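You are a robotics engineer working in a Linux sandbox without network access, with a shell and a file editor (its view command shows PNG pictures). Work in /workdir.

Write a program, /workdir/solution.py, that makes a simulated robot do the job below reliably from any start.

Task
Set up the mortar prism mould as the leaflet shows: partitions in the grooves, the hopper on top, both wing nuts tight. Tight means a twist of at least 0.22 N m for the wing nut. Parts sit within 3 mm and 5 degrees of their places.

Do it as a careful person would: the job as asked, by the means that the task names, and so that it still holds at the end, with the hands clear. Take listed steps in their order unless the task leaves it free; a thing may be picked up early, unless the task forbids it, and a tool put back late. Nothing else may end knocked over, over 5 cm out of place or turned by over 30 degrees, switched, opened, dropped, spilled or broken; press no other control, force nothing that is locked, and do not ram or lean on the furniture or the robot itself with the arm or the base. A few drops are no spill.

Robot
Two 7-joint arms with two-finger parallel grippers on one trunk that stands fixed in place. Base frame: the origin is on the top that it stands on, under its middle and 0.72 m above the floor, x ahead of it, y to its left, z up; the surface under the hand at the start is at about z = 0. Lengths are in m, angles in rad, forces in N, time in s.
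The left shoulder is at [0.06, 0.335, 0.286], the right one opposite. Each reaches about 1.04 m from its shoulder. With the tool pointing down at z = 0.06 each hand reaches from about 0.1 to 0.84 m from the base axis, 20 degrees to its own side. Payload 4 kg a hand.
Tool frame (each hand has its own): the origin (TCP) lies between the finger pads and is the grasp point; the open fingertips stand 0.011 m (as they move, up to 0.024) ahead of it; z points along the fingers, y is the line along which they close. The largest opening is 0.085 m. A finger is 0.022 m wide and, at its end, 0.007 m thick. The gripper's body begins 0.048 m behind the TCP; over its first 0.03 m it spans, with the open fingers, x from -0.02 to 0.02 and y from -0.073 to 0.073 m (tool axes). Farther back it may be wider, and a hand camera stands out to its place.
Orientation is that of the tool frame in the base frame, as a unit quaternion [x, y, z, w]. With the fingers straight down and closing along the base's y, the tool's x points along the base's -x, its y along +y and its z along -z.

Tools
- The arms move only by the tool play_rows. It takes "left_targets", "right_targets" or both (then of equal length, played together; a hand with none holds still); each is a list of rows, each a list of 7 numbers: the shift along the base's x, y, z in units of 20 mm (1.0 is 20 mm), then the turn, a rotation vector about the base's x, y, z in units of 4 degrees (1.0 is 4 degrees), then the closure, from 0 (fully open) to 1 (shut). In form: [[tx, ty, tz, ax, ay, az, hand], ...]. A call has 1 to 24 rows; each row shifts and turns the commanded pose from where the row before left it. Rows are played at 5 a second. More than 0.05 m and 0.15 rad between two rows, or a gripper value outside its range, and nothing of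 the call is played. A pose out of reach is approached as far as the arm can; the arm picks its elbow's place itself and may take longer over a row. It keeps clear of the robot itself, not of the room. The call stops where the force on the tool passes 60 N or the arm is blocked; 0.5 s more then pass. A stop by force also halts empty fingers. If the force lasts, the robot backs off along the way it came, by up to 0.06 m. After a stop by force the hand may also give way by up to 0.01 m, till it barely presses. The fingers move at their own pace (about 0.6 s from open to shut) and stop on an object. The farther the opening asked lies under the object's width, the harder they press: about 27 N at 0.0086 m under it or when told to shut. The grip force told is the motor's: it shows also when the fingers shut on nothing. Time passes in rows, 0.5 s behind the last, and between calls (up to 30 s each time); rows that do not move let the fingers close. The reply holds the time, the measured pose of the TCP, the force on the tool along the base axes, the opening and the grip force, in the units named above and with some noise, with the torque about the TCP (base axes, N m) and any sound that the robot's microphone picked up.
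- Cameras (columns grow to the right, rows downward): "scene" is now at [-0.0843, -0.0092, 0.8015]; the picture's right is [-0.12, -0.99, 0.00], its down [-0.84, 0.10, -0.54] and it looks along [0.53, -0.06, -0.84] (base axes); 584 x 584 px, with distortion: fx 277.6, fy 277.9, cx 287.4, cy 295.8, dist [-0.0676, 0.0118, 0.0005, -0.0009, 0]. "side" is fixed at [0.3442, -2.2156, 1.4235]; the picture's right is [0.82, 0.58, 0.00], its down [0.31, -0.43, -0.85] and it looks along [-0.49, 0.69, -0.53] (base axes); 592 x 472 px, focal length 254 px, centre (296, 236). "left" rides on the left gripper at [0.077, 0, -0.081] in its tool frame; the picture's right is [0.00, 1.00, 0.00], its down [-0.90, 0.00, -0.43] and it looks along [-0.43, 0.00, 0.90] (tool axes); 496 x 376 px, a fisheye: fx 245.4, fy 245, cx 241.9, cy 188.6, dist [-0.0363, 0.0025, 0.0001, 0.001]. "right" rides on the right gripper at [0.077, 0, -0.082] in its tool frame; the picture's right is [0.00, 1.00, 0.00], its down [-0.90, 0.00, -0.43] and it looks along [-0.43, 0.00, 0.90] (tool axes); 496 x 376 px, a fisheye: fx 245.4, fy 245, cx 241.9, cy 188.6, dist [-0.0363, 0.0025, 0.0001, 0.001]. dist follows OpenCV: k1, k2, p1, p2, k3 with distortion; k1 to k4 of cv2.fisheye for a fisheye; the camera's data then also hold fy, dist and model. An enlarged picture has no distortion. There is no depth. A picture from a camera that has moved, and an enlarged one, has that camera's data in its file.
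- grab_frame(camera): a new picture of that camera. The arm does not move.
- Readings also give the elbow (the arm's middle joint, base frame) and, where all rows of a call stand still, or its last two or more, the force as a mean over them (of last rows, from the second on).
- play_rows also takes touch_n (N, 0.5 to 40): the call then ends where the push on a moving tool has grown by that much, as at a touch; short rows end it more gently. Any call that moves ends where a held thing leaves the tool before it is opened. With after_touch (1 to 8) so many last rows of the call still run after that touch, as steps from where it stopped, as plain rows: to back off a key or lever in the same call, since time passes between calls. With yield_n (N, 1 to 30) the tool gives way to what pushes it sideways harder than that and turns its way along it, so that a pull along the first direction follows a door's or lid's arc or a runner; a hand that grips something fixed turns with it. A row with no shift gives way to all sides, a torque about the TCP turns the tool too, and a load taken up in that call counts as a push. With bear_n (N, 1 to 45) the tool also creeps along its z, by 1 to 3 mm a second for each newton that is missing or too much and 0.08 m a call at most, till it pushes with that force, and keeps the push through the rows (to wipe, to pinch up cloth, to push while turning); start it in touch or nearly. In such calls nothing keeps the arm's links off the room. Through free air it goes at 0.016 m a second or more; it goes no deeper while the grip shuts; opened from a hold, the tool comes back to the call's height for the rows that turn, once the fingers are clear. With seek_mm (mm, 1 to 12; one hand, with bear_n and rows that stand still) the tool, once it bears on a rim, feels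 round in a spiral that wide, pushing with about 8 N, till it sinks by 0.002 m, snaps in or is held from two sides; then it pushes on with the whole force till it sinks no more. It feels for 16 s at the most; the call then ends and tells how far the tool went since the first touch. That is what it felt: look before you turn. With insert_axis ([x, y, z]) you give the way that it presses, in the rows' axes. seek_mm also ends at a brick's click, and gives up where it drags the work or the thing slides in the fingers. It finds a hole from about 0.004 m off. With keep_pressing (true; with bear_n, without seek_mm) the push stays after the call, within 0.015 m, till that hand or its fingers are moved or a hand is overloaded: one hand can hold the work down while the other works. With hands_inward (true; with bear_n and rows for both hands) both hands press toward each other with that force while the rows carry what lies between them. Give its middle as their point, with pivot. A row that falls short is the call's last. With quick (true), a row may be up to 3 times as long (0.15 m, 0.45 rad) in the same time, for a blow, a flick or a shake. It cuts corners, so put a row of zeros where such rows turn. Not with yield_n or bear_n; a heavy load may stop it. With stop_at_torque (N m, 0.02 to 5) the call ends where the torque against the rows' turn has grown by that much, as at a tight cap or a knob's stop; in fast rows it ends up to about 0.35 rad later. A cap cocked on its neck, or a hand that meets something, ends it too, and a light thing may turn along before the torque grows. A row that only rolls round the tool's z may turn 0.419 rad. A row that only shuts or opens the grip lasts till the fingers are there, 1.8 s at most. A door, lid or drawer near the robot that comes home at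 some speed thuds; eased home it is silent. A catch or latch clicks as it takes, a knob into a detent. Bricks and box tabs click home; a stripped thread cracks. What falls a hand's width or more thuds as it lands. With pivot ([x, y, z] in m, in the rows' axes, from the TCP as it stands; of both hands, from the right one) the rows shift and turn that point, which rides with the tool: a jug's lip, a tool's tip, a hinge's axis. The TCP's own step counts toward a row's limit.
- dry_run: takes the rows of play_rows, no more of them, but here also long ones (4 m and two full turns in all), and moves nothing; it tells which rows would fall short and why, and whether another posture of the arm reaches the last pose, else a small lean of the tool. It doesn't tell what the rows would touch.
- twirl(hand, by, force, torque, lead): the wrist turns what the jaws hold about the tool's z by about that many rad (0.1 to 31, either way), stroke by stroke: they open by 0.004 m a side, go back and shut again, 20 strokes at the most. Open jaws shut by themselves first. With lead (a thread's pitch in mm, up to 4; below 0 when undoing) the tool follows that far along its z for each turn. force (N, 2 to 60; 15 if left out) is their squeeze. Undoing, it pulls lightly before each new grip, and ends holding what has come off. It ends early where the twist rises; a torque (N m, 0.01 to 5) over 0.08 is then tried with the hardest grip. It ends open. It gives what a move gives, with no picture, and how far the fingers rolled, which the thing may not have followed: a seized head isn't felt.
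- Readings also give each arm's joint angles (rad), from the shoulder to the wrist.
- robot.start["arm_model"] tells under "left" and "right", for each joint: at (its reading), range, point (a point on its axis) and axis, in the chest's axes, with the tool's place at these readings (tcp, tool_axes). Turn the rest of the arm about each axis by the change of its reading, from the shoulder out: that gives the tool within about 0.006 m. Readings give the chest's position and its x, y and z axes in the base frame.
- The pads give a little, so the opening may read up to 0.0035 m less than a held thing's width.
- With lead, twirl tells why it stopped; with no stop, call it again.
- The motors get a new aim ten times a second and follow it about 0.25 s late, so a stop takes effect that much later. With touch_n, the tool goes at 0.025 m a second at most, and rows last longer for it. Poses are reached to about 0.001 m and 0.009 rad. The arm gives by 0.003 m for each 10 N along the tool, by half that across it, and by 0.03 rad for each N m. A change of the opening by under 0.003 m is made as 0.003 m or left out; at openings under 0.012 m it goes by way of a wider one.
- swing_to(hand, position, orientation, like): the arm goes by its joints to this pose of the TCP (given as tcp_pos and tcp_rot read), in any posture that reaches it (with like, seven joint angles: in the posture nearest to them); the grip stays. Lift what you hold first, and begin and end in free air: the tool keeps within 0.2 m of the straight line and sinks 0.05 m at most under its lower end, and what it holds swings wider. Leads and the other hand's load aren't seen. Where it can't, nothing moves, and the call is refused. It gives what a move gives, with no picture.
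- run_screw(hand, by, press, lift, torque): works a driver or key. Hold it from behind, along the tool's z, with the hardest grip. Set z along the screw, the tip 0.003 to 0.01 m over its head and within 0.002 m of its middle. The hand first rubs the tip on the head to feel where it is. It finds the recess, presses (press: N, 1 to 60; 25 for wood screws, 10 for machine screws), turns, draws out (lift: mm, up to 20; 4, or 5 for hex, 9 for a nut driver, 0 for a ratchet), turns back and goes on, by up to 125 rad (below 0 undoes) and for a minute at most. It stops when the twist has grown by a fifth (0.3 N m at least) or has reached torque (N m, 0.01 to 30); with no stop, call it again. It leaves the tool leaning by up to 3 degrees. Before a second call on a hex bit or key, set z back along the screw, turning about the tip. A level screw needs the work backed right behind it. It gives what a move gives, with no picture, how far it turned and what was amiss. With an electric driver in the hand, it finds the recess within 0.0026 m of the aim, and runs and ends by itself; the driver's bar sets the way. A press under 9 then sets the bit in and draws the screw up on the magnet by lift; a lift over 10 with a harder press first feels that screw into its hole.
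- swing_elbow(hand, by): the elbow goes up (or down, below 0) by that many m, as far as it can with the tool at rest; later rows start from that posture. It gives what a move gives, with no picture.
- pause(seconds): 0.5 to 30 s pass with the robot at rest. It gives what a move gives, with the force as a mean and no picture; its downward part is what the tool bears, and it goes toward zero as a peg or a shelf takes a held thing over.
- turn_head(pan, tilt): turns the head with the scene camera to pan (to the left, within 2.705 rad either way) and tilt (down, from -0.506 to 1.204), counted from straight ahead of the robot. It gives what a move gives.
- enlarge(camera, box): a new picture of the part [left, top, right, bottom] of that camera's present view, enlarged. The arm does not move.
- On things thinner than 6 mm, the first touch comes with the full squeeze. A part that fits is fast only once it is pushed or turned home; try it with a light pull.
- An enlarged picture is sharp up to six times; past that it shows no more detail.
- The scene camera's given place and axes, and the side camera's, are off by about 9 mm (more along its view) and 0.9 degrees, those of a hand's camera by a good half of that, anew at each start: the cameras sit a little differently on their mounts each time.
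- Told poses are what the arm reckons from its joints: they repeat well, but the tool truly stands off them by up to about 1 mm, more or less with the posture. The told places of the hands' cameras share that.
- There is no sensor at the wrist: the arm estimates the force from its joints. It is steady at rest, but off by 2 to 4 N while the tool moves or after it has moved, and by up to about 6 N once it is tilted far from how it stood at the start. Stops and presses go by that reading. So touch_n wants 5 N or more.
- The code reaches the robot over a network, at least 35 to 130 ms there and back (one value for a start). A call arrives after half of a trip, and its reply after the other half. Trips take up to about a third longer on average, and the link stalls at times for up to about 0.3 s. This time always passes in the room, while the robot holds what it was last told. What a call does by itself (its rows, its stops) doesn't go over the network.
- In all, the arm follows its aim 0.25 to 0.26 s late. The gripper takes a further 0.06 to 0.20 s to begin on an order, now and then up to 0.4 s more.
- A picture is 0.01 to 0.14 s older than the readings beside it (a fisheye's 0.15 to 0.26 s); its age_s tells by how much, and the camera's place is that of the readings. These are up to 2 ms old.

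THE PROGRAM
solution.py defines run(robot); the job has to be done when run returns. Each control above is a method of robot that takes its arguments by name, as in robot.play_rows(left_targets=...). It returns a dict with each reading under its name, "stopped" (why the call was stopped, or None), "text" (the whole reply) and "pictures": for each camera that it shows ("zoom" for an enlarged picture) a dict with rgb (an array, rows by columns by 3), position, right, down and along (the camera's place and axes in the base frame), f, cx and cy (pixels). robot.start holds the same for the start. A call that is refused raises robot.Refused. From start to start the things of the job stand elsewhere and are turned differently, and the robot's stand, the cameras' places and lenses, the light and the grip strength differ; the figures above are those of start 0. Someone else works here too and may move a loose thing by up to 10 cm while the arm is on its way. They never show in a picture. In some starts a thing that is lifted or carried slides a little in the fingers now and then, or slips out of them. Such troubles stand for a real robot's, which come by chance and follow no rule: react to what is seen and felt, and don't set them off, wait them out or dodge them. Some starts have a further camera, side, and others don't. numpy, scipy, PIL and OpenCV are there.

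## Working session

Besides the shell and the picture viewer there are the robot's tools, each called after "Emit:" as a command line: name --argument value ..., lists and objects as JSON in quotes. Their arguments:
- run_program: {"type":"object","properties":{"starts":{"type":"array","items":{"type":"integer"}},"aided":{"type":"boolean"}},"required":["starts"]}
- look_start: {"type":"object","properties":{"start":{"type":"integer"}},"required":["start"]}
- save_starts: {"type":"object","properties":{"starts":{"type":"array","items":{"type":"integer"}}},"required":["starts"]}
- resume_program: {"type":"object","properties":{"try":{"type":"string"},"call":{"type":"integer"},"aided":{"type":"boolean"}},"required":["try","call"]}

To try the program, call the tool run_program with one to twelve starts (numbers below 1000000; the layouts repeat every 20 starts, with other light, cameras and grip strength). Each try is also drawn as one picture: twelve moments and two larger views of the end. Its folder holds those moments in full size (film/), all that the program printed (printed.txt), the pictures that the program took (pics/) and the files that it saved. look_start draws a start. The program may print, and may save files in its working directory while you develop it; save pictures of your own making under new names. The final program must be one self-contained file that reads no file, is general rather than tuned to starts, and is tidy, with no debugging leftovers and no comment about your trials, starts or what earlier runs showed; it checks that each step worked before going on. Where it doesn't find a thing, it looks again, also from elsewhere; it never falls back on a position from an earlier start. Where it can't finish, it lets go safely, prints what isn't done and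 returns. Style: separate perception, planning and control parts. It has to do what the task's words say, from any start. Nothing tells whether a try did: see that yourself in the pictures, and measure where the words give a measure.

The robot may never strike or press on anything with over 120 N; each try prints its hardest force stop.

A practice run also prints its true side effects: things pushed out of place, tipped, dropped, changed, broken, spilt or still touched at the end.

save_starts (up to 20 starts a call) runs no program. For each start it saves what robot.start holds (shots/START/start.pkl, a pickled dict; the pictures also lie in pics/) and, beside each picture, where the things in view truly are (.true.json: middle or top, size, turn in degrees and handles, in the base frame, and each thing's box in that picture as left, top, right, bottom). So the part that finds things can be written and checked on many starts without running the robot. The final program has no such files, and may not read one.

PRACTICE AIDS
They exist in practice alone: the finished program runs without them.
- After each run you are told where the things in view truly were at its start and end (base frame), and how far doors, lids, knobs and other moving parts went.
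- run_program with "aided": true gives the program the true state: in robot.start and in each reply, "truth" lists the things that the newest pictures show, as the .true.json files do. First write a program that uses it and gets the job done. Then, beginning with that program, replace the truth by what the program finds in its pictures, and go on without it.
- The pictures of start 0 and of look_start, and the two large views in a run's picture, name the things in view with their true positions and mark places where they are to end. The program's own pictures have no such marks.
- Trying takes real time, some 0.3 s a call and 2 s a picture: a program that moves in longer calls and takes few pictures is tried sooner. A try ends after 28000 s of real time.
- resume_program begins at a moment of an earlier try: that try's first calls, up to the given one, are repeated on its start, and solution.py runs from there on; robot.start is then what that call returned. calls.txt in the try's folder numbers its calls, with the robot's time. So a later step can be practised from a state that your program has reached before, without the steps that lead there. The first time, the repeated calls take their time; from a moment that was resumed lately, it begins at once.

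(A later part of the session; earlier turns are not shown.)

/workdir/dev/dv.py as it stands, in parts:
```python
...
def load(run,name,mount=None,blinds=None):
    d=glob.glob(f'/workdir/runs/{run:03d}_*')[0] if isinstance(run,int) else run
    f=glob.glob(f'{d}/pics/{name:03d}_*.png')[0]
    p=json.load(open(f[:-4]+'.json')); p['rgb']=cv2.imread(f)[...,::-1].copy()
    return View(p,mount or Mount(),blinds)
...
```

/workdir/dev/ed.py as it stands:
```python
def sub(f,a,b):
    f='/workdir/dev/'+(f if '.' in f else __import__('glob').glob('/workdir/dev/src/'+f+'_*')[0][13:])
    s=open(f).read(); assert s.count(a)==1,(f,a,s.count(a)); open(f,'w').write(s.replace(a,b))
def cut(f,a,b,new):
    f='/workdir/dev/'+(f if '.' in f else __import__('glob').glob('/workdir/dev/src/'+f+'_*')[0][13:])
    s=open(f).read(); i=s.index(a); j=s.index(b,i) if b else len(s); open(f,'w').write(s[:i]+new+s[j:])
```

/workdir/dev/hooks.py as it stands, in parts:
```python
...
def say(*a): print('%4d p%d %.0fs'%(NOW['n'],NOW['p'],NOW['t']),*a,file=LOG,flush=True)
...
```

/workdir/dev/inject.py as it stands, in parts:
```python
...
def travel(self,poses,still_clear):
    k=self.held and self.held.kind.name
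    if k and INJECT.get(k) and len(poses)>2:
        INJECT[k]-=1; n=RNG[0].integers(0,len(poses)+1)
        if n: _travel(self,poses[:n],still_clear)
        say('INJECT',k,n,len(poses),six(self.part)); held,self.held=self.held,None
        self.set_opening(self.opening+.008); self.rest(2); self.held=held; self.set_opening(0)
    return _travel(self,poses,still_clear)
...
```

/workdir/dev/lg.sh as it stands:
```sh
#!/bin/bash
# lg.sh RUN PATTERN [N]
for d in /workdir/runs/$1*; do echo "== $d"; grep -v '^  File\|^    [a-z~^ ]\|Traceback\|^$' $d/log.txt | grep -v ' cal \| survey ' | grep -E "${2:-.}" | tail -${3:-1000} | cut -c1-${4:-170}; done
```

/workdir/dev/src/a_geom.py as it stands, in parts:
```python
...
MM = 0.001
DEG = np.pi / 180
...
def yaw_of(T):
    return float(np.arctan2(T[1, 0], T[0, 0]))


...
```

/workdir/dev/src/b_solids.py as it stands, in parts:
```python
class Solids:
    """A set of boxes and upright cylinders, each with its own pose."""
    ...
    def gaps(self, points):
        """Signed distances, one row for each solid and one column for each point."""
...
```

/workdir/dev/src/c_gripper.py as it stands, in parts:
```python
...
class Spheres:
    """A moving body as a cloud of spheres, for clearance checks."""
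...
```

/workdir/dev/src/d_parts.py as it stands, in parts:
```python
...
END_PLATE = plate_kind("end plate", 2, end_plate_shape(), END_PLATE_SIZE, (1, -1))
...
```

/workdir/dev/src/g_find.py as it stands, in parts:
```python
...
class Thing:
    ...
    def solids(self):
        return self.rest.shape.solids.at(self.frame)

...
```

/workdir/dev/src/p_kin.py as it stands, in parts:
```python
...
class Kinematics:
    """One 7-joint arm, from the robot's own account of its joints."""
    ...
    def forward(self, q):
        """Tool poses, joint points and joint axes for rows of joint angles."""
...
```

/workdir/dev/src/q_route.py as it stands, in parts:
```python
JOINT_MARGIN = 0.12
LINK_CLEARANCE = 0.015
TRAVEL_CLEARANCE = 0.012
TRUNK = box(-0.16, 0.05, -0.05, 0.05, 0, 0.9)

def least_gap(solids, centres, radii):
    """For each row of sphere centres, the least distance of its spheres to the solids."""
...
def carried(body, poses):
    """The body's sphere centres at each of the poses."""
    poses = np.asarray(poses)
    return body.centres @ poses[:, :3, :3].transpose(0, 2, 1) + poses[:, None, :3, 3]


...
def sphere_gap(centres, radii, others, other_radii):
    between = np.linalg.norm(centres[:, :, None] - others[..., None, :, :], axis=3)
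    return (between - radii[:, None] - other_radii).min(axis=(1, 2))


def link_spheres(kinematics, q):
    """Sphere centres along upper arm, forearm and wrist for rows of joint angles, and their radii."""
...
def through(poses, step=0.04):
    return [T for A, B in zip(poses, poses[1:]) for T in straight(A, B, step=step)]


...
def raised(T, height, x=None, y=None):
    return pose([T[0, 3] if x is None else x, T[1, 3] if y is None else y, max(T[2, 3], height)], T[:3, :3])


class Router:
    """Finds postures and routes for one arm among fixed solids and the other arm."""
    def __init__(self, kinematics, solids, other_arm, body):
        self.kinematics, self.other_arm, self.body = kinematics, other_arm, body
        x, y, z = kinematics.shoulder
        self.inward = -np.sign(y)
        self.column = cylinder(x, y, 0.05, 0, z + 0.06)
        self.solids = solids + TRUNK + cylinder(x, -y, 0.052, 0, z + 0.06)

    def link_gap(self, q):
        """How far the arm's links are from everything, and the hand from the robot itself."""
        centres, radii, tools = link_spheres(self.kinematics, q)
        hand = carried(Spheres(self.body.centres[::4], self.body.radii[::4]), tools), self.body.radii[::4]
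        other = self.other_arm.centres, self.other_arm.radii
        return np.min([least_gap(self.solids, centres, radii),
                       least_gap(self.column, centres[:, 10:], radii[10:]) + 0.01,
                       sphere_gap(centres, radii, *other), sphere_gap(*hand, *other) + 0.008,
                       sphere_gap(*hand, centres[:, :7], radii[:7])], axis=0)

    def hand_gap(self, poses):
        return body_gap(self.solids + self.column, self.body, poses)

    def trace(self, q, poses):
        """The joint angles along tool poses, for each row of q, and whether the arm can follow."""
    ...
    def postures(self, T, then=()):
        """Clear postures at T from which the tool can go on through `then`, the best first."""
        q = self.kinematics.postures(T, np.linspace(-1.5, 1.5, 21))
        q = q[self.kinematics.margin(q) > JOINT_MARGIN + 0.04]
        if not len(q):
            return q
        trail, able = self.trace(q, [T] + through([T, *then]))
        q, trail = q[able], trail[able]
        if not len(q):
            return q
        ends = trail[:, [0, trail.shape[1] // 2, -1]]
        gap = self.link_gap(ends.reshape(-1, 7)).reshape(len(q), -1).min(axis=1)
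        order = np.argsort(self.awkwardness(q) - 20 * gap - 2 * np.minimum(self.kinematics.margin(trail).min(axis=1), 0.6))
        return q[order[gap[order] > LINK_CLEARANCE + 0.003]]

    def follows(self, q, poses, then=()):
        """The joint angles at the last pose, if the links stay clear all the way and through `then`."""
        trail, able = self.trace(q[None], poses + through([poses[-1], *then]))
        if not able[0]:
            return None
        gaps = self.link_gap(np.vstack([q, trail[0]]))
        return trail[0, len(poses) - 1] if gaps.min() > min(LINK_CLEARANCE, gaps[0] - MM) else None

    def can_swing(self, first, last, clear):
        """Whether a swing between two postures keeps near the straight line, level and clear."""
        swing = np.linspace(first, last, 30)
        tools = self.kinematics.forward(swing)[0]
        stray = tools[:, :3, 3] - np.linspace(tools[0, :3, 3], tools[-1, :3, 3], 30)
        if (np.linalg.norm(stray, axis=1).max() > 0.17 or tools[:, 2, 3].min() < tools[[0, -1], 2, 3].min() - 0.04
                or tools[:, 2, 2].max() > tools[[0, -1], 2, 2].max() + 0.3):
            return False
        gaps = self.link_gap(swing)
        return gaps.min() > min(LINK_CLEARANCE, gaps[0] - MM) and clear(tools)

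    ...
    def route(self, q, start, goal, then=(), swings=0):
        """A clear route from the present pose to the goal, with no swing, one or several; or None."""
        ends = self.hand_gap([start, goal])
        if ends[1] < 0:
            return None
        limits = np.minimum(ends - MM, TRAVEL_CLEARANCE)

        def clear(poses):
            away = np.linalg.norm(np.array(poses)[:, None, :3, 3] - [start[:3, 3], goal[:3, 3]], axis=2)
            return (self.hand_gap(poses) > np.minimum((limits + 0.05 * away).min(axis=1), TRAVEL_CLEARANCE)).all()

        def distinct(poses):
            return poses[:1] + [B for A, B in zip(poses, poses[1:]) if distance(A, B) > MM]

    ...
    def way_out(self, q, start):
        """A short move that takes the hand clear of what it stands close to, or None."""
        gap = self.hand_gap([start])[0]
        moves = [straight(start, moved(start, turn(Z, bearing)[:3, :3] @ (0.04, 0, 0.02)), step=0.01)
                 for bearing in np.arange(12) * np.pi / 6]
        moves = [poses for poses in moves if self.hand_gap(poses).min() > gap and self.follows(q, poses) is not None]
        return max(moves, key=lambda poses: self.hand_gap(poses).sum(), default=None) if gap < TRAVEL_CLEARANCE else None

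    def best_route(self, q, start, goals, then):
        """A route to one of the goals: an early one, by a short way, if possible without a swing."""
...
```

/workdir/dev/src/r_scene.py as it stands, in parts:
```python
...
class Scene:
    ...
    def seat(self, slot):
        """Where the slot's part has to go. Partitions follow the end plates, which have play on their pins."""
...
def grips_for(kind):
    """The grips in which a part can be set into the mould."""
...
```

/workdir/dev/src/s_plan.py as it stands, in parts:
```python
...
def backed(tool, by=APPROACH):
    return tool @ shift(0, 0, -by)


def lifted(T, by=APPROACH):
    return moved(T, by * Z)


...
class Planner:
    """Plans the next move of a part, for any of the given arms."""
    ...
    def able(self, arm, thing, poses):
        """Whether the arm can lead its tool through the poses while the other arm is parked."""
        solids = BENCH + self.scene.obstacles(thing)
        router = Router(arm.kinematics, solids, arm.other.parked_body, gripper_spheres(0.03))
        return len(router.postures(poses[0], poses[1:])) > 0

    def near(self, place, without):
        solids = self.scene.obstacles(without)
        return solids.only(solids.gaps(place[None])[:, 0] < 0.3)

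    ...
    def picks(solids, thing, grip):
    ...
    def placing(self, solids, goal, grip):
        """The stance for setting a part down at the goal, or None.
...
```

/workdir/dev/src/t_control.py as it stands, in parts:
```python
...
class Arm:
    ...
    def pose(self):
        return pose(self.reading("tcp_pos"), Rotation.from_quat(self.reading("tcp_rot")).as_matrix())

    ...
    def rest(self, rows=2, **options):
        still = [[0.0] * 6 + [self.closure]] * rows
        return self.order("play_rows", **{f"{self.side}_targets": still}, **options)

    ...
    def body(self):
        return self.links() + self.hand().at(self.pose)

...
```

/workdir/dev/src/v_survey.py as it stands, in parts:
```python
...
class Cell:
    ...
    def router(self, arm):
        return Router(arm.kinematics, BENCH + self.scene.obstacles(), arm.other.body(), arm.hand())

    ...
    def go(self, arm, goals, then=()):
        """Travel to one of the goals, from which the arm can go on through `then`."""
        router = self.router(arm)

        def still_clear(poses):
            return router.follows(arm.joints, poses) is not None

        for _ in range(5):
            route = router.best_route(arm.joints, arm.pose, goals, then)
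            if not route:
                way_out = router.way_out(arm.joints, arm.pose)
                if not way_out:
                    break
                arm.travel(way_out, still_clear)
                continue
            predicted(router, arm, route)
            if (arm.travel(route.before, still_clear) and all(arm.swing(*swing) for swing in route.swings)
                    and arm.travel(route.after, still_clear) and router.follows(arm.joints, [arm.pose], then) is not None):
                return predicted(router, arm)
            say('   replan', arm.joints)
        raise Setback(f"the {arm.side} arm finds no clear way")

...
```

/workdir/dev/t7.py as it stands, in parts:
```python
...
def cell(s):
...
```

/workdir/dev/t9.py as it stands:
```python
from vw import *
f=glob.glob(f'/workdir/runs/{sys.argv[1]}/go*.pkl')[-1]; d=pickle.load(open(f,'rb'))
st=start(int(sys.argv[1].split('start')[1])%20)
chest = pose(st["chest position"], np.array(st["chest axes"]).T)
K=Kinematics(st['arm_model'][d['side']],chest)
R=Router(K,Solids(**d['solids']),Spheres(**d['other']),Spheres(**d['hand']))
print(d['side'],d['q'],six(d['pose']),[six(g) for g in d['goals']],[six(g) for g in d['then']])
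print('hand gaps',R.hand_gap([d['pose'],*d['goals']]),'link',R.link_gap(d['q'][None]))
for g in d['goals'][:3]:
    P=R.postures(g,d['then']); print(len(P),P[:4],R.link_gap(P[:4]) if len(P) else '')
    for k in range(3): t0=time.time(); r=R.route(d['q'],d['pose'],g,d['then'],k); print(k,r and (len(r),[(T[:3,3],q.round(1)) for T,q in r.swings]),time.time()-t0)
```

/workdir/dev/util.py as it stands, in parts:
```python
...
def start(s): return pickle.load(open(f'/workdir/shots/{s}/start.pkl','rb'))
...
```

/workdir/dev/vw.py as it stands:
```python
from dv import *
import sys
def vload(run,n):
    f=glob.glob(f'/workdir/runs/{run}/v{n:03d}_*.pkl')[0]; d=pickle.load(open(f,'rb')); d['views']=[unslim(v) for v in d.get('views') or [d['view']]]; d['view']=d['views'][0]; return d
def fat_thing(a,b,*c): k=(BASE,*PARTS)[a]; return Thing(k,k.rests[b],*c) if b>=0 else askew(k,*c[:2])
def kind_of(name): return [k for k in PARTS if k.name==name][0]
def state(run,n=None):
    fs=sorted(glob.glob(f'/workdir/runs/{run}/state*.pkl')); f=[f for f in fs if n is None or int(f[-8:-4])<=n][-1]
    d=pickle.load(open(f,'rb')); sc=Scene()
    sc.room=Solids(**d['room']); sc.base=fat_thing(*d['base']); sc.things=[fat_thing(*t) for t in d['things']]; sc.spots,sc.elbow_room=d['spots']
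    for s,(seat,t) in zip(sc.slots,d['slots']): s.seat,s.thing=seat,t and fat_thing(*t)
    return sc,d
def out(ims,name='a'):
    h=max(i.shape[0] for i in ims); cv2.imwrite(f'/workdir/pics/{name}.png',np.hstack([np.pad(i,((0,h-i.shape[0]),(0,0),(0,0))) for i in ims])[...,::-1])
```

```bash
cd /workdir/dev; cat src/a_geom.py src/b_solids.py src/c_gripper.py src/d_parts.py
```

```text
import contextlib
import copy
import functools
import heapq
import itertools

import cv2
import numpy as np
from scipy import ndimage
from scipy.optimize import least_squares
from scipy.spatial.transform import Rotation

# ======================================================================
# Geometry: poses are 4 x 4 matrices, lengths in m, angles in rad
# ======================================================================

MM = 0.001
DEG = np.pi / 180
X, Y, Z = np.eye(3)


def unit(v):
    v = np.asarray(v, float)
    return v / np.maximum(np.linalg.norm(v, axis=-1, keepdims=True), 1e-12)


def wrap(angle, period=2 * np.pi):
    return (angle + period / 2) % period - period / 2


def pose(position=(0, 0, 0), rotation=None):
    T = np.eye(4)
    T[:3, 3] = position
    if rotation is not None:
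        T[:3, :3] = rotation
    return T


def shift(x=0.0, y=0.0, z=0.0):
    return pose((x, y, z))


def turn(axis, angle):
    return pose(rotation=Rotation.from_rotvec(unit(axis) * angle).as_matrix())


def flat_pose(x, y, z, yaw):
    return shift(x, y, z) @ turn(Z, yaw)


def small_motion(six):
    """The pose for a shift and a rotation vector."""
    return pose(six[:3], Rotation.from_rotvec(six[3:6]).as_matrix())


def inverse(T):
    return pose(-T[:3, :3].T @ T[:3, 3], T[:3, :3].T)


def apply(T, points):
    return np.asarray(points, float) @ T[:3, :3].T + T[:3, 3]


def moved(T, by):
    """T shifted along the base axes."""
    return pose(by) @ T


def rotation_between(A, B):
    """The rotation vector, in base axes, that turns pose A into pose B."""
    return Rotation.from_matrix(B[:3, :3] @ A[:3, :3].T).as_rotvec()


def distance(A, B):
    return float(np.linalg.norm(A[:3, 3] - B[:3, 3]))


def angle_between(A, B):
    return float(np.linalg.norm(rotation_between(A, B)))


def blend(A, B, share):
    R = Rotation.from_rotvec(share * rotation_between(A, B)).as_matrix() @ A[:3, :3]
    return pose(A[:3, 3] + share * (B[:3, 3] - A[:3, 3]), R)


def yaw_of(T):
    return float(np.arctan2(T[1, 0], T[0, 0]))


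def tilt_of(T):
    """The angle between the pose's z and the vertical."""
    return float(np.arccos(np.clip(T[2, 2], -1, 1)))


# The tool pointing down, with its camera on the side of the base's +x.
DOWN = turn(X, np.pi)


class Solids:
    """A set of boxes and upright cylinders, each with its own pose."""

    def __init__(self, poses=(), halves=(), rounds=()):
        self.poses = np.array(poses, float).reshape(-1, 4, 4)
        self.halves = np.array(halves, float).reshape(-1, 3)
        self.rounds = np.array(rounds, bool)

    def __add__(self, other):
        return Solids(np.concatenate([self.poses, other.poses]),
                      np.concatenate([self.halves, other.halves]),
                      np.concatenate([self.rounds, other.rounds]))

    def __len__(self):
        return len(self.poses)

    def at(self, T):
        return Solids(T @ self.poses, self.halves, self.rounds)

    def grown(self, by):
        return Solids(self.poses, self.halves + by, self.rounds)

    def only(self, keep):
        return Solids(self.poses[keep], self.halves[keep], self.rounds[keep])

    def corners(self):
        """Sixteen points round each solid, whose hull is the solid."""
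        a = np.arange(8) * np.pi / 4 + np.pi / 8
        ring = np.array([(x, y, z) for z in (-1, 1) for x, y in 1.04 * np.stack([np.cos(a), np.sin(a)], axis=1)])
        local = np.where(self.rounds[:, None, None], ring, np.sign(ring)) * self.halves[:, None]
        return local @ self.poses[:, :3, :3].transpose(0, 2, 1) + self.poses[:, None, :3, 3]

    def _local(self, points):
        return (points[None] - self.poses[:, None, :3, 3]) @ self.poses[:, :3, :3]

    def gaps(self, points):
        """Signed distances, one row for each solid and one column for each point."""
        local = np.abs(self._local(points))
        over = local - self.halves[:, None]
        if self.rounds.any():
            radial = np.hypot(local[self.rounds, :, 0], local[self.rounds, :, 1])
            over[self.rounds, :, 0] = radial - self.halves[self.rounds, :1]
            over[self.rounds, :, 1] = -1.0
        a, b, c = over[..., 0], over[..., 1], over[..., 2]
        outside = np.sqrt(np.maximum(a, 0) ** 2 + np.maximum(b, 0) ** 2 + np.maximum(c, 0) ** 2)
        return outside + np.minimum(np.maximum(np.maximum(a, b), c), 0)

    def hide(self, points, eye):
        """Which points lie behind a solid, seen from the eye."""
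        if not len(self):
            return np.zeros(len(points), bool)
        start = self._local(eye[None])
        way = self._local(points) - start
        way = np.where(np.abs(way) < 1e-9, 1e-9, way)
        a, b = (-self.halves[:, None] - start) / way, (self.halves[:, None] - start) / way
        enter, leave = np.minimum(a, b).max(axis=2), np.maximum(a, b).min(axis=2)
        if self.rounds.any():
            s, w = start[self.rounds, :, :2], way[self.rounds, :, :2]
            square = (w * w).sum(2)
            middle = -(s * w).sum(2) / square
            rest = middle ** 2 - ((s * s).sum(2) - self.halves[self.rounds, :1] ** 2) / square
            half = np.where(rest > 0, np.sqrt(np.abs(rest)), -1.0)
            enter[self.rounds] = np.maximum(enter[self.rounds], middle - half)
            leave[self.rounds] = np.minimum(leave[self.rounds], middle + half)
        return ((enter < leave) & (enter < 1) & (leave > 0)).any(axis=0)


def box(x0, x1, y0, y1, z0, z1):
    low, high = np.sort([[x0, y0, z0], [x1, y1, z1]], axis=0)
    return Solids([pose((low + high) / 2)], [(high - low) / 2], [False])


def cylinder(x, y, radius, z0, z1):
    return Solids([shift(x, y, (z0 + z1) / 2)], [(radius, radius, abs(z1 - z0) / 2)], [True])


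def union(solids):
    return sum(solids, Solids())


class Shape:
    """A rigid thing: its solids, and the edges by which it is seen.

    An edge point is a row of place, tangent, outward direction, spread and weight.
    A bevel shows as two lines, which lie by the spread to either side of its points.
    """

    def __init__(self, solids):
        self.solids, self.rows, self.shafts = solids, np.empty((0, 13)), []

    @property
    def points(self):
        return self.rows[:, :3]

    @staticmethod
    def _rows(points, tangents, outward, weight, spread=0):
        vectors = [np.broadcast_to(v, points.shape) for v in (points, tangents, outward, spread)]
        return np.hstack([*vectors, np.full((len(points), 1), weight)])

    def line(self, a, b, step=3 * MM, weight=1.0, outward=0, spread=0):
        a, b = np.array(a, float), np.array(b, float)
        n = max(3, round(np.linalg.norm(b - a) / step))
        points = a + np.linspace(1, n, n)[:, None] / (n + 1) * (b - a)
        self.rows = np.vstack([self.rows, self._rows(points, unit(b - a), outward, weight, spread)])

    def outline(self, corners, step=3 * MM, weight=1.0):
        """A level polygon, anticlockwise round the material."""
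        for a, b in zip(corners, corners[1:] + corners[:1]):
            self.line(a, b, step, weight, np.cross(unit(np.subtract(b, a)), Z))

    def rectangle(self, x0, x1, y0, y1, z, step=3 * MM, weight=1.0):
        self.outline([(x0, y0, z), (x1, y0, z), (x1, y1, z), (x0, y1, z)], step, weight)

    def circle(self, x, y, radius, z, n=16, weight=1.0, facing=1):
        a = np.arange(n) * 2 * np.pi / n
        out = np.stack([np.cos(a), np.sin(a), 0 * a], axis=1)
        ring = self._rows((x, y, z) + radius * out, np.cross(Z, out), facing * out, weight)
        self.rows = np.vstack([self.rows, ring])

    def hole(self, x, y, radius, z, n=16, weight=1.0):
        self.circle(x, y, radius, z, n, weight, facing=-1)

    def shaft(self, x, y, radius, z0, z1, n=8, weight=1.0):
        """The two outlines of an upright cylinder, which depend on the viewpoint."""
        self.shafts.append((np.array([x, y, 0.0]), radius, np.linspace(z0, z1, n + 2)[1:-1], weight))

    def edges(self, eye):
        """The edge points for an eye in the shape's own frame."""
        rows = [self.rows]
        for foot, radius, heights, weight in self.shafts:
            away = np.hypot(*(eye - foot)[:2])
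            if away > 1.5 * radius:
                bearing = np.arctan2(eye[1] - foot[1], eye[0] - foot[0])
                for a in bearing + np.array([-1, 1]) * np.arccos(radius / away):
                    out = np.array([np.cos(a), np.sin(a), 0])
                    rows.append(self._rows(foot + radius * out + heights[:, None] * Z, Z, out, weight))
        return np.vstack(rows)


class Group:
    """Several shapes that are fitted as one rigid thing."""

    def __init__(self, members):
        self.members = members
        self.solids = union(shape.solids.at(T) for shape, T in members)
        self.points = np.vstack([apply(T, shape.points) for shape, T in members])

    def edges(self, eye):
        placed = []
        for shape, T in self.members:
            rows = shape.edges(apply(inverse(T), eye))
            vectors = rows[:, 3:12].reshape(-1, 3) @ T[:3, :3].T
            placed.append(np.hstack([apply(T, rows[:, :3]), vectors.reshape(-1, 9), rows[:, 12:]]))
        return np.vstack(placed)


# ======================================================================
# The gripper, in its tool frame
# ======================================================================

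FULL_OPENING = 0.085
PAD_LENGTH, PAD_HALF_WIDTH, PAD_THICKNESS = 0.0375, 0.011, 0.0075


def finger_joints(opening):
    """(y, z) of the joints of one finger's linkage: inner, pad, outer, elbow and drive."""
    inner, drive = np.array([0.0132, -0.0775]), np.array([0.0306, -0.0835])
    lean = np.arcsin((opening / 2 + PAD_THICKNESS - inner[0]) / 0.0575)
    pad = inner + 0.0575 * np.array([np.sin(lean), np.cos(lean)])
    swing = 0.570 - lean
    elbow = drive + 0.0318 * np.array([np.cos(swing), np.sin(swing)])
    return inner, pad, pad + (0.018, -0.0065), elbow, drive


def tip_ahead(opening):
    """How far the fingertips stand ahead of the TCP."""
    return finger_joints(opening)[1][1] + 0.0445


def gripper_solids(opening):
    """The fingers and the palm, as they hide things from the hand's camera."""
    inner, pad, outer, elbow, drive = finger_joints(opening)
    tip, near = tip_ahead(opening), opening / 2

    def link(a, b, half_width):
        length = np.linalg.norm(b - a) / 2 + 0.007
        slope = turn(X, np.arctan2(b[1] - a[1], b[0] - a[0]))
        return box(-half_width, half_width, -length, length, -0.007, 0.007).at(shift(0, *(a + b) / 2) @ slope)

    finger = union([box(-PAD_HALF_WIDTH, PAD_HALF_WIDTH, near, near + PAD_THICKNESS, tip - PAD_LENGTH, tip),
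                    box(-0.011, 0.011, near, near + 0.014, pad[1], tip - 0.015),
                    link(inner, pad, 0.0195), link(pad, outer, 0.0135),
                    link(outer, elbow, 0.0135), link(elbow, drive, 0.0135)])
    return finger + finger.at(turn(Z, np.pi)) + box(-0.0375, 0.0375, -0.043, 0.043, -0.14, -0.066)


class Spheres:
    """A moving body as a cloud of spheres, for clearance checks."""

    def __init__(self, centres=(), radii=()):
        self.centres = np.array(centres, float).reshape(-1, 3)
        self.radii = np.zeros(len(self.centres)) + radii

    def __add__(self, other):
        return Spheres(np.vstack([self.centres, other.centres]), np.concatenate([self.radii, other.radii]))

    def at(self, T):
        return Spheres(apply(T, self.centres), self.radii)


def lattice(xs, ys, zs):
    return np.array(list(itertools.product(xs, ys, zs)))


@functools.lru_cache(maxsize=256)
def gripper_spheres(opening):
    """The whole hand: fingers, palm and camera."""
    inner, pad, outer, elbow, drive = finger_joints(opening)
    tip, near, r = tip_ahead(opening), opening / 2, PAD_THICKNESS / 2

    def link(a, b, half_width, n):
        xs = np.linspace(0.007 - half_width, half_width - 0.007, 2 + (half_width > 0.015))
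        return Spheres([(x, y, z) for y, z in np.linspace(a, b, n) for x in xs], 0.0072)

    finger = (Spheres(lattice(np.linspace(-0.0075, 0.0075, 4), [near + r], tip - np.linspace(r, 0.034, 6)), r)
              + Spheres(lattice([-0.011, 0, 0.011], [near, near + PAD_THICKNESS], [tip]), 0.0)
              + link((near + 0.007, tip - 0.022), pad, 0.012, 3) + link(inner, pad, 0.0195, 5)
              + link(outer, elbow, 0.0135, 5) + link(elbow, drive, 0.0135, 3))
    palm = (Spheres(lattice([-0.02, 0.02], [-0.025, 0, 0.025], [-0.083]), 0.02)
            + Spheres(lattice([0], [0], [-0.105, -0.13]), 0.043))
    camera = (Spheres(lattice([0.055, 0.08], [-0.015, 0.015], [-0.095]), 0.02)
              + Spheres(lattice([0.058], [-0.026, 0, 0.026], [-0.153]), 0.026)
              + Spheres(lattice([-0.04], [0], [-0.115]), 0.022))
    return finger + finger.at(turn(Z, np.pi)) + palm + camera


def covering_spheres(solids, step=0.02):
    """Spheres that roughly cover the solids."""
    cover = Spheres()
    for T, half in zip(solids.poses, solids.halves):
        counts = np.ceil(2 * half / step).astype(int)
        ticks = [(np.arange(n) + 0.5) * 2 * h / n - h for h, n in zip(half, counts)]
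        cover += Spheres(apply(T, lattice(*ticks)), np.linalg.norm(half / counts))
    return cover


# ======================================================================
# The parts of the kit
# ======================================================================

BASE_HALF, BASE_TOP = (0.100, 0.145), 0.012
PIN_X, PIN_Y, PIN_TOP = 0.050, 0.087, 0.0263
STUD_Y, STUD_TOP, COLLAR_TOP = 0.128, 0.095, 0.0512
PLATE_HEIGHT = 0.040
END_PLATE_SIZE, PARTITION_SIZE = np.array([(0.180, 0.014, PLATE_HEIGHT), (0.166, 0.010, PLATE_HEIGHT)])
LEAFLET_LEAN = 22 * DEG
GROOVES, GROOVE_WIDTH, GROOVE_DEPTH = (-0.075, -0.025, 0.025, 0.075), 0.0114, 0.0036
HOPPER_HEIGHT, EAR_THICKNESS = 0.028, 0.006
SLEEVE_HEIGHT, SLEEVE_RADIUS = 0.026, 0.011
HUB_HEIGHT, HUB_RADIUS, NUT_HEIGHT, NUT_SPAN = 0.013, 0.009, 0.025, 0.042
SLEEVE_TOP = BASE_TOP + PLATE_HEIGHT + EAR_THICKNESS + SLEEVE_HEIGHT
NUT_TRAVEL, PITCH = 7 * MM, 1.25 * MM
WING = [(0.009, 0.003), (0.0138, 0.0043), (0.021, 0.015), (0.0205, 0.023), (0.0155, 0.025), (0.009, 0.0135)]


def base_shape():
    """The base plate. Origin: on the table under its middle; the studs lie along y."""
    hx, hy = BASE_HALF
    shape = Shape(box(-hx, hx, -hy, hy, 0, BASE_TOP - 0.5 * MM))
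    shape.rectangle(-hx + 0.6 * MM, hx - 0.6 * MM, -hy + 0.6 * MM, hy - 0.6 * MM, BASE_TOP, 5 * MM, 0.4)
    for b in (-1, 1):
        y = b * STUD_Y
        shape.solids += cylinder(0, y, 0.008, 0, COLLAR_TOP) + cylinder(0, y, 0.004, 0, STUD_TOP - MM)
        shape.circle(0, y, 0.0031, STUD_TOP, 12)
        shape.circle(0, y, 0.008, COLLAR_TOP, 24)
        shape.shaft(0, y, 0.004, COLLAR_TOP, STUD_TOP, 12)
        shape.shaft(0, y, 0.008, BASE_TOP, COLLAR_TOP, 6, 0.5)
        for a in (-1, 1):
            shape.solids += cylinder(a * PIN_X, b * PIN_Y, 0.003, 0, PIN_TOP - 2 * MM)
            shape.circle(a * PIN_X, b * PIN_Y, 0.0017, PIN_TOP, 12)
            shape.circle(a * 0.085, b * 0.130, 0.00335, 0.0145, 16)
            shape.hole(a * 0.085, b * 0.130, 0.0016, 0.0145, 8)
    return shape


def end_plate_shape():
    """An end plate. Origin: its middle; x runs along it, z up, and the grooves face +y."""
    hx, hy, hz = END_PLATE_SIZE / 2
    corners = [(-hx, hy), (-hx, -hy), (hx, -hy), (hx, hy)]
    solids = box(-hx, hx, -hy, hy - GROOVE_DEPTH, -hz, hz)
    for x in GROOVES[::-1]:
        a, b = x + GROOVE_WIDTH / 2, x - GROOVE_WIDTH / 2
        solids += box(corners[-1][0], a, 0, hy, -hz, hz)
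        corners += [(a, hy), (a, hy - GROOVE_DEPTH), (b, hy - GROOVE_DEPTH), (b, hy)]
    shape = Shape(solids + box(corners[-1][0], -hx, 0, hy, -hz, hz))
    for z in (-hz, hz):
        shape.outline([(x, y, z) for x, y in corners], 2.5 * MM)
        for x in (-PIN_X, PIN_X):
            shape.hole(x, 0, 0.0034, z, 20)
    for x, y in corners:
        shape.line((x, y, -hz), (x, y, hz), 5 * MM, 0.6)
    return shape


def partition_shape():
    """A partition, with bevelled edges. Origin: its middle; x runs along it, z up."""
    half, bevel = PARTITION_SIZE / 2, MM
    shape = Shape(Solids([np.eye(4)], [half - bevel / 2], [False]))
    for i, a, b in itertools.product(range(3), (-1, 1), (-1, 1)):
        along, u, v = np.roll(np.eye(3), -i, axis=0) * [[1], [a], [b]]
        middle, end = (u + v) * (half - bevel / 2), along * (half - bevel)
        shape.line(middle - end, middle + end, min(end.sum() / 8, 3 * MM), 1.0, unit(u + v), (u - v) * bevel / 2)
    return shape


def hopper_shape():
    """The hopper. Origin: the middle of its underside; the ears lie along x."""
    top, ear = HOPPER_HEIGHT, EAR_THICKNESS
    shape = Shape(union(box(a * 0.080, a * 0.086, -0.076, 0.076, 0, top)
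                        + box(-0.086, 0.086, a * 0.070, a * 0.076, 0, top)
                        + box(-0.086, 0.086, a * 0.022, a * 0.028, 0, top)
                        + box(a * 0.086, a * 0.142, -0.014, 0.014, 0, ear) for a in (-1, 1)))
    shape.rectangle(-0.086, 0.086, -0.076, 0.076, top - 0.3 * MM, 5 * MM)
    for y0, y1 in ((-0.070, -0.028), (-0.022, 0.022), (0.028, 0.070)):
        shape.rectangle(0.080, -0.080, y0, y1, top - 0.3 * MM, 5 * MM)
    for a in (-1, 1):
        for b in (-1, 1):
            shape.line((a * 0.086, b * 0.0138, ear), (a * 0.142, b * 0.0138, ear))
        shape.line((a * 0.1418, -0.014, ear), (a * 0.1418, 0.014, ear))
        shape.hole(a * STUD_Y, 0, 0.005, ear, 20)
    return shape


def sleeve_shape():
    """A sleeve. Origin: its middle; z is its axis."""
    half = SLEEVE_HEIGHT / 2
    shape = Shape(cylinder(0, 0, SLEEVE_RADIUS, -half, half))
    for z in (-half, half):
        shape.circle(0, 0, SLEEVE_RADIUS - 0.1 * MM, z, 40)
        shape.hole(0, 0, 0.0056, z, 20, 0.5)
    shape.shaft(0, 0, SLEEVE_RADIUS, -half, half, 10)
    return shape


def nut_shape():
    """A wing nut. Origin: the middle of its underside; z is its axis, the wings lie along x."""
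    wing = (box(-0.0035, 0.0035, -0.0022, 0.0022, -0.0095, 0.0095).at(shift(0.0145, 0, 0.014) @ turn(Y, 0.54))
            + box(0.016, 0.0205, -0.0022, 0.0022, 0.015, 0.023))
    shape = Shape(cylinder(0, 0, HUB_RADIUS, 0, HUB_HEIGHT) + wing + wing.at(turn(Z, np.pi)))
    for z in (0, HUB_HEIGHT):
        shape.circle(0, 0, HUB_RADIUS - 0.25 * MM, z, 32)
        shape.hole(0, 0, 0.0047, z, 20, 0.7)
    shape.shaft(0, 0, HUB_RADIUS, 0, HUB_HEIGHT, 6)
    for a, y in itertools.product((-1, 1), (-0.0017, 0.0017)):
        for (x0, z0), (x1, z1) in zip(WING, WING[1:]):
            shape.line((a * x0, y, z0), (a * x1, y, z1), 1.5 * MM, 0.7)
    return shape


class Rest:
    """One way in which a part lies on the bench.

    `lay` is the part's pose in a level frame at `height`; the look repeats after the yaw `period`;
    `play` is how far it may be off this way of lying: in height, and in tilt about x and y.
    """

    def __init__(self, name, shape, lay, height, period, play):
        self.name, self.lay, self.height, self.period, self.play = name, lay, height, period, play
        self.shape = Group([(shape, lay)])
        self.lowest = -self.shape.points[:, 2].min()


class Kind:
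    """A kind of part: how many there are, its colour, its shape and the ways it can lie."""

    def __init__(self, name, count, colour, shape, rests):
        self.name, self.count, self.colour, self.shape = name, count, colour, shape
        self.rests = [Rest(label, shape, *details) for label, *details in rests]
        self.spheres = covering_spheres(shape.solids, 0.01)


def plate_kind(name, count, shape, size, faces):
    """`faces` are the quarter turns that lay the plate on a face that looks different."""
    rests = [("upright", np.eye(4), PLATE_HEIGHT / 2 + 3 * MM, len(faces) * np.pi, (5 * MM, 0.02, 0.002))]
    rests += [("flat", turn(X, face * np.pi / 2), size[1] / 2 + MM, np.pi, (4 * MM, 0.08, 0.03)) for face in faces]
    return Kind(name, count, None, shape, rests)


LEVEL = (0.3 * MM, 0.003, 0.003)
ON_SIDE = turn(X, np.pi / 2)
BASE = Kind("base", 1, "red", base_shape(), [("upright", np.eye(4), 0, np.pi, (0.1 * MM, 1e-4, 1e-4))])
END_PLATE = plate_kind("end plate", 2, end_plate_shape(), END_PLATE_SIZE, (1, -1))
PARTITION = plate_kind("partition", 4, partition_shape(), PARTITION_SIZE, (1,))
HOPPER = Kind("hopper", 1, "green", hopper_shape(), [("upright", np.eye(4), 0, np.pi, (2 * MM, 0.02, 0.01))])
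SLEEVE = Kind("sleeve", 2, "black", sleeve_shape(), [
    ("upright", np.eye(4), SLEEVE_HEIGHT / 2, 0, LEVEL), ("lying", ON_SIDE, SLEEVE_RADIUS, np.pi, LEVEL)])
NUT = Kind("wing nut", 2, "gold", nut_shape(), [
    ("upright", shift(0, 0, -0.01), 0.01, np.pi, LEVEL),
    *[("lying", turn(Y, roll) @ ON_SIDE @ shift(0, 0, -0.011), HUB_RADIUS, 2 * np.pi, (0.3 * MM, 0.003, 0.15))
      for roll in (0, -0.3, 0.3)],
    ("on its wings", turn(X, 2.09) @ shift(0, 0, -0.011), 0.0088, 2 * np.pi, (0.5 * MM, 0.03, 0.01))])
THICKNESS = {END_PLATE: END_PLATE_SIZE[1], PARTITION: PARTITION_SIZE[1]}
PARTS = (END_PLATE, PARTITION, HOPPER, SLEEVE, NUT)
```

```bash
cd /workdir/dev; export OMP_NUM_THREADS=1; cat > /tmp/x.py <<'E'
from vw import *
for run in ('050_start17','050_start18'):
    f=glob.glob(f'/workdir/runs/{run}/go*.pkl')[-1]; d=pickle.load(open(f,'rb'))
    st=start(int(run.split('start')[1])%20)
    chest = pose(st["chest position"], np.array(st["chest axes"]).T)
    K=Kinematics(st['arm_model'][d['side']],chest)
    R=Router(K,Solids(**d['solids']),Spheres(**d['other']),Spheres(**d['hand']))
    def parts(q):
        c,r,t=link_spheres(K,q)
        hand = carried(Spheres(R.body.centres[::4], R.body.radii[::4]), t), R.body.radii[::4]
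        other = R.other_arm.centres, R.other_arm.radii
        return np.array([least_gap(R.solids,c,r),least_gap(R.column,c[:,10:],r[10:])+.01,sphere_gap(c,r,*other),sphere_gap(*hand,*other)+.008,sphere_gap(*hand,c[:,:7],r[:7])]).T
    q=d['q']; print(run,parts(q[None]),K.forward(q[None])[1][0,[3,5]])
    for h in (.15,.2,.3):
        tr,ab=R.trace(q[None],through([d['pose'],raised(d['pose'],h)],.03)); print(h,ab,parts(tr[0]).min(0))
    g=d['goals'][0]; P=R.postures(g,d['then'])
    for h in (.15,.2,.3):
        ps=through([g,raised(g,h)],.03)
        tr,ab=R.trace(P[:4],ps); print('goal',h,ab,[parts(t).min(0) for t in tr][:2],R.hand_gap(ps))
    print(R.solids.poses[:8,:3,3],R.solids.halves[:8])
E
python3 - < /tmp/x.py; bash lg.sh 050_start17 'PLAN|swing|ease|SETB|replan|elbow' 40 200
```

```text
050_start17 [[0.0156 0.06   0.4613 0.4615 0.249 ]] [[0.4102 0.4031 0.5078]
 [0.5241 0.1469 0.3657]]
0.15 [ True] [0.0137 0.06   0.4561 0.4547 0.2385]
0.2 [ True] [0.0128 0.06   0.454  0.4444 0.226 ]
0.3 [ True] [0.0128 0.06   0.454  0.4392 0.1905]
goal 0.15 [ True  True  True  True] [array([0.0404, 0.06  , 0.2877, 0.3267, 0.2142]), array([0.0404, 0.06  , 0.2877, 0.3267, 0.2115])] [0.0254 0.0297]
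goal 0.2 [ True  True  True  True] [array([0.0404, 0.06  , 0.2878, 0.3267, 0.2064]), array([0.0404, 0.06  , 0.2878, 0.3267, 0.2047])] [0.0271 0.0435 0.05  ]
goal 0.3 [ True  True  True  True] [array([0.0404, 0.06  , 0.2877, 0.3266, 0.2035]), array([0.0404, 0.06  , 0.2877, 0.3266, 0.2027])] [0.0265 0.0406 0.05   0.05   0.05   0.05   0.05  ]
[[ 0.5     0.     -0.5   ]
 [ 1.247   0.0054  0.95  ]
 [ 0.0131  1.0009  0.95  ]
 [ 0.6225  0.0475  0.1335]
 [ 0.7024  0.0468  0.14  ]
 [ 0.6233 -0.7504  0.1335]
 [ 0.7032 -0.749   0.14  ]
 [ 0.3332 -0.043   0.0057]] [[1.5    2.     0.5   ]
 [0.505  2.005  1.055 ]
 [0.505  2.005  1.055 ]
 [0.02   0.223  0.155 ]
 [0.055  0.223  0.145 ]
 [0.02   0.1585 0.155 ]
 [0.055  0.1585 0.145 ]
 [0.1    0.145  0.0057]]
050_start18 [[0.05   0.06   0.512  0.6442 0.214 ]] [[0.1065 0.3216 0.704 ]
 [0.3337 0.5065 0.5899]]
0.15 [ True] [0.05   0.06   0.5122 0.6438 0.2138]
0.2 [ True] [0.05   0.06   0.5122 0.6438 0.2138]
0.3 [ True] [0.05   0.06   0.5178 0.6452 0.2134]
goal 0.15 [ True  True  True  True] [array([0.018 , 0.06  , 0.4367, 0.7079, 0.2161]), array([0.018 , 0.06  , 0.4214, 0.7079, 0.212 ])] [0.0067 0.0067 0.0067]
goal 0.2 [ True  True  True  True] [array([0.018 , 0.06  , 0.4253, 0.7032, 0.2042]), array([0.018 , 0.06  , 0.4089, 0.7032, 0.2005])] [0.0067 0.0067 0.0067 0.0067]
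goal 0.3 [ True  True  True  True] [array([0.0179, 0.06  , 0.4192, 0.7019, 0.1967]), array([0.018 , 0.06  , 0.4009, 0.7019, 0.1939])] [0.0067 0.0067 0.0067 0.0067 0.0067 0.0067 0.0067 0.0067]
[[ 0.5     0.     -0.5   ]
 [ 1.25    0.      0.95  ]
 [ 0.0151  1.1509  0.95  ]
 [ 0.6221 -0.6705  0.1335]
 [ 0.702  -0.6705  0.14  ]
 [ 0.6235  0.1585  0.1335]
 [ 0.7034  0.1578  0.14  ]
 [ 0.3333  0.1067  0.0057]] [[1.5    2.     0.5   ]
 [0.505  2.005  1.055 ]
 [0.505  2.005  1.055 ]
 [0.02   0.2275 0.155 ]
 [0.055  0.2275 0.145 ]
 [0.02   0.226  0.155 ]
 [0.055  0.226  0.145 ]
 [0.1    0.145  0.0057]]
== /workdir/runs/050_start17
  30 p10 32s   ease [ 0.2 -0.   0.5  2.   0.   1.2  0.3]
  31 p10 38s   swing right [ 0.3327 -0.4219  0.28  ] [-1.6  0.1 -1.3  1.9  0.1  1.2  0.2]
  38 p12 52s    replan [-2.058 -0.492 -2.114  1.517 -0.424  1.37  -1.264]
  43 p12 72s    elbow off [-0.0253 -0.0246 -0.0067] [-2.11 -0.39 -2.92  1.46 -0.09  1.3   2.34] [-1.91 -0.43 -2.6   1.44 -0.22  1.33  2.45]
  50 p14 114s   swing left [ 0.3329 -0.0417  0.2   ] [-1.8 -0.5 -2.4  1.6 -0.4  1.1 -2.1]
  55 p15 120s    elbow off [-0.0223 -0.0214 -0.0076] [-2.04 -0.49 -2.82  1.63 -0.17  1.05 -0.73] [-1.9  -0.52 -2.6   1.62 -0.3   1.09 -0.61]
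  71 p21 147s PLAN left slot pitch-35 roll0 bite20 open30 c2.6
  80 p21 167s   swing left [0.4197 0.1302 0.2807] [-1.1 -0.1 -1.8  2.1  0.5  0.6  2.1]
  81 p21 169s   swing left [0.4196 0.1298 0.2797] [-0.4  0.2 -1.3  2.1  0.9  0.8  1.6]
  82 p21 173s   swing left [0.4201 0.1303 0.2795] [ 0.3  0.6 -1.   1.6  0.9  1.7  0.7]
  83 p21 179s   swing left [ 0.3408 -0.1302  0.1503] [ 0.5  1.2 -1.   0.9  0.3  1.7 -1.2]
 100 p25 194s PLAN left slot pitch-35 roll0 bite20 open30 c2.8
 107 p25 204s SETBACK Setback('the left arm finds no clear way')
```

```bash
cd /workdir/dev; export OMP_NUM_THREADS=1; cat > /tmp/x.py <<'E'
from ed import *
sub('q','''        self.kinematics, self.other_arm, self.body = kinematics, other_arm, body
''','''        self.kinematics, self.other_arm, self.body = kinematics, other_arm, body
        self.link_room, self.hand_room = LINK_CLEARANCE, TRAVEL_CLEARANCE
''')
sub('q','''    def link_gap(self, q):''','''    def narrow(self):
        """Make do with less clearance from now on. Returns whether that is a change."""
        ample = self.link_room == LINK_CLEARANCE
        self.link_room, self.hand_room = NARROW * LINK_CLEARANCE, NARROW * TRAVEL_CLEARANCE
        return ample

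    def link_gap(self, q):''')
sub('q','''LINK_CLEARANCE = 0.015
TRAVEL_CLEARANCE = 0.012
''','''LINK_CLEARANCE, TRAVEL_CLEARANCE, NARROW = 0.015, 0.012, 0.4
''')
sub('q','gap[order] > LINK_CLEARANCE + 0.003','gap[order] > self.link_room + 0.003')
sub('q','if gaps.min() > min(LINK_CLEARANCE, gaps[0] - MM) else None','if gaps.min() > min(self.link_room, gaps[0] - MM) else None')
sub('q','return gaps.min() > min(LINK_CLEARANCE, gaps[0] - MM) and','return gaps.min() > min(self.link_room, gaps[0] - MM) and')
sub('q','limits = np.minimum(ends - MM, TRAVEL_CLEARANCE)','limits = np.minimum(ends - MM, self.hand_room)')
sub('q','.min(axis=1), TRAVEL_CLEARANCE)).all()','.min(axis=1), self.hand_room)).all()')
sub('q','default=None) if gap < TRAVEL_CLEARANCE else None','default=None) if gap < self.hand_room else None')
sub('v','''        for _ in range(5):
            route = router.best_route(arm.joints, arm.pose, goals, then)
            if not route:
                way_out = router.way_out(arm.joints, arm.pose)
                if not way_out:
                    break
                arm.travel(way_out, still_clear)
                continue
''','''        for _ in range(7):
            route = router.best_route(arm.joints, arm.pose, goals, then)
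            if not route:
                way_out = router.way_out(arm.joints, arm.pose)
                if way_out:
                    arm.travel(way_out, still_clear)
                elif not router.narrow():
                    break
                say('   narrow or way out',bool(way_out))
                continue
''')
sub('t9.py','for g in d','R.narrow()\nfor g in d') if 0 else None
E
python3 - < /tmp/x.py; sed -i 's/^for g in d\[.goals.\]\[:3\]:/if len(sys.argv)>2: R.narrow()\n&/' t9.py; python3 t9.py 050_start17 1 2>&1 | tail -3| cut -c1-260; python3 t9.py 050_start18 1 2>&1 | tail -3| cut -c1-260; cat t7.py
```

```text
0 None 0.7784669399261475
1 (26, [(array([0.3259, 0.0441, 0.2   ]), array([ 0.3,  0.6, -1.3,  2.2,  1.3,  1.3,  0.8]))]) 0.23811936378479004
2 (44, [(array([ 0.42  , -0.0699,  0.28  ]), array([ 0.4,  0.7, -1.2,  1.6,  1.3,  1.5,  1.3])), (array([0.3259, 0.0441, 0.15  ]), array([ 0.4,  0.7, -1.2,  2.3,  1.4,  1.3,  0.6]))]) 1.334855318069458
0 (59, []) 0.3477003574371338
1 (24, [(array([0.3257, 0.5659, 0.2   ]), array([ 0.3,  0.6,  1.5,  2. , -0.6,  1.2, -1.7]))]) 0.21588730812072754
2 (23, [(array([0.3257, 0.5659, 0.15  ]), array([ 0.1,  0.5,  1.2,  2.1, -0.6,  1. , -1.7]))]) 0.918039083480835
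from dv import *
from t2 import FakeLink
import sys,os
def cell(s):
    d=survey(s); st=start(s); L=FakeLink(st); arms=[Arm(L,h) for h in('left','right')]; arms[0].other,arms[1].other=arms[1],arms[0]
    sc=Scene(); sc.base=Thing(BASE,BASE.rests[0],d['base']); vs=d['views'][2:]
    f=f'/tmp/scene{s}.pkl'
    if not os.path.exists(f):
        m=BenchMap(vs); sc.room=m.room().grown(0.005); th=find_parts(vs,sc.base,sc.fixed(),sc.wanted(),[])
        sp=m.elbow_room(union(t.solids for t in th if t.kind in(HOPPER,SLEEVE,NUT)))
        pickle.dump((sc.room.__dict__,[(PARTS.index(t.kind),t.kind.rests.index(t.rest),t.frame,t.score,t.ground) for t in th],sp),open(f,'wb'))
    r,th,sp=pickle.load(open(f,'rb')); sc.room=Solids(**r); sc.things=[Thing(PARTS[a],PARTS[a].rests[b],*c) for a,b,*c in th]; sc.spots,sc.elbow_room=sp
    for a,sg in zip(arms,(1,-1)):
        T=flat_pose(sc.base.place[0],sc.base.place[1]+sg*.4,.3,0)@DOWN
        q=Router(a.kinematics,sc.room,Spheres([(9,9,9)],0),gripper_spheres(.085)).postures(T)[0]
        c,r,_=link_spheres(a.kinematics,q[None]); a.parked_body=Spheres(c[0],r)+gripper_spheres(.085).at(T)
    return sc,arms
def desc(p):
    g=p.grip; pit=np.arcsin(g.contact[0,2])/DEG; roll=np.arcsin(p.pick.tool[2,1])/DEG
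    return ('st(%.2f,%.2f)'%tuple(p.result.place[:2]) if p.result else '')+'%s%s'%(p.thing.kind.name[0],p.arm.side[0].upper())+(' p%.0f'%pit)*int(abs(pit)>1)+(' r%.0f'%roll)*int(abs(roll)>4)+(' b')*int(g.bite in(.014,.01) and p.thing.kind is not NUT)+(' x')*int(abs(g.contact[0,3])>.001)+(' c%.1f'%p.cost)*int(p.cost>3.5)
if __name__=='__main__':
  for s in map(int,sys.argv[1:]):
    sc,arms=cell(s); P=Planner(sc,arms); out=[]; t0=time.time()
    for t in list(sc.things):
        if t.kind in (SLEEVE,NUT) and not Planner(sc.when_due(t.kind),arms).graspable(t,2.5):
            p=P.staging(t,arms); out.append('early '+(desc(p) if p else 'NONE'))
            if p: sc.replace(t,p.result)
    for kind in PARTS:
        while sc.vacant(kind):
            cand=[t for t in sc.things if t.kind is kind]
            p=cheapest(P.into_slot(t) for t in cand) or next((p for p in (P.staging(t,arms) for t in cand if t.rest.name!='flat') if p),None)
            if not p: out.append('NONE '+kind.name); sc.replace(cand[0]); sl=sc.vacant(kind)[0]; sl.thing=standing(kind,sc.seat(sl)); continue
            out.append(desc(p)); sc.replace(p.thing,p.result)
            if not p.result: p.slot.thing=standing(kind,sc.seat(p.slot))
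    print(s,'%.0fs'%(time.time()-t0),'|'.join(out),flush=True)
```

```bash
cd /workdir/dev; export OMP_NUM_THREADS=1; cat > /tmp/x.py <<'E'
from t7 import *
from vw import state
sc0,arms=cell(17)
sc,d=state('050_start17',75)
for a,(e,b,pb) in zip(arms,d['arms']): a.parked_body=Spheres(**pb)
P=Planner(sc,arms)
for t in sc.things: print(t.kind.name,t.rest.name,t.place,round(yaw_of(t.frame)/DEG))
t=[t for t in sc.things if t.kind is END_PLATE][0]
sol=P.near(t.place,t)
for g in grips_for(END_PLATE)[:7]:
    pk=list(P.picks(sol,t,g)); 
    pl=[P.placing(P.near(sc.seat(s)[:3,3],t),sc.seat(s),g) for s in sc.steps[0]]
    print(round(np.arcsin(g.contact[0,2])/DEG),[(round(p.cost,1),round(yaw_of(p.tool)/DEG),[P.able(a,t,[backed(p.tool),p.tool,lifted(p.tool)]) for a in arms]) for p in pk],[p and (round(p.cost,1),[P.able(a,t,[lifted(p.tool,.08),p.tool]) for a in arms]) for p in pl])
E
python3 - < /tmp/x.py; ls /workdir/runs/050_start17 /workdir/runs/050_start17/film
```

```text
end plate upright [0.337  0.1908 0.0245] 0
end plate upright [0.3381 0.1475 0.0259] -1
partition upright [0.2991 0.2607 0.024 ] 0
partition upright [0.5107 0.28   0.0167] -80
partition upright [0.3377 0.3219 0.0261] -1
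partition upright [0.4199 0.428  0.0183] -30
hopper upright [ 0.351  -0.3489 -0.0014] 9
sleeve upright [0.5067 0.1646 0.0128] 0
sleeve upright [ 0.4891 -0.0122  0.0131] 0
wing nut lying [0.4541 0.0705 0.0086] 28
wing nut lying [ 0.4599 -0.1012  0.0088] -28
0 [(np.float64(0.0), 0, [True, True])] [None, None]
-12 [(np.float64(0.0), -1, [True, True])] [None, None]
12 [(np.float64(0.0), 0, [False, True])] [None, None]
-25 [(np.float64(0.0), -1, [True, True])] [(np.float64(2.6), [True, True]), (np.float64(2.6), [True, True])]
25 [(np.float64(0.0), 0, [False, True])] [(np.float64(2.6), [True, False]), (np.float64(2.6), [True, True])]
-35 [(np.float64(0.0), -1, [True, False])] [(0.0, [True, True]), (0.0, [True, True])]
35 [(np.float64(0.0), 0, [False, True])] [(0.0, [True, False]), (0.0, [True, True])]
/workdir/runs/050_start17:
calls.txt
film
film.png
go0107.pkl
log.txt
pics
printed.txt
solution.py
state0067.pkl
state0096.pkl
survey020.pkl
trails.pkl
v020_seated0.pkl
v020_seated1.pkl
v021_see.pkl
v022_held.pkl
v023_held.pkl
v024_seated0.pkl
v025_see.pkl

/workdir/runs/050_start17/film:
00_0s.png
01_12s.png
02_24s.png
03_38s.png
04_52s.png
05_70s.png
06_114s.png
07_127s.png
08_152s.png
09_169s.png
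10_189s.png
11_204s.png
```

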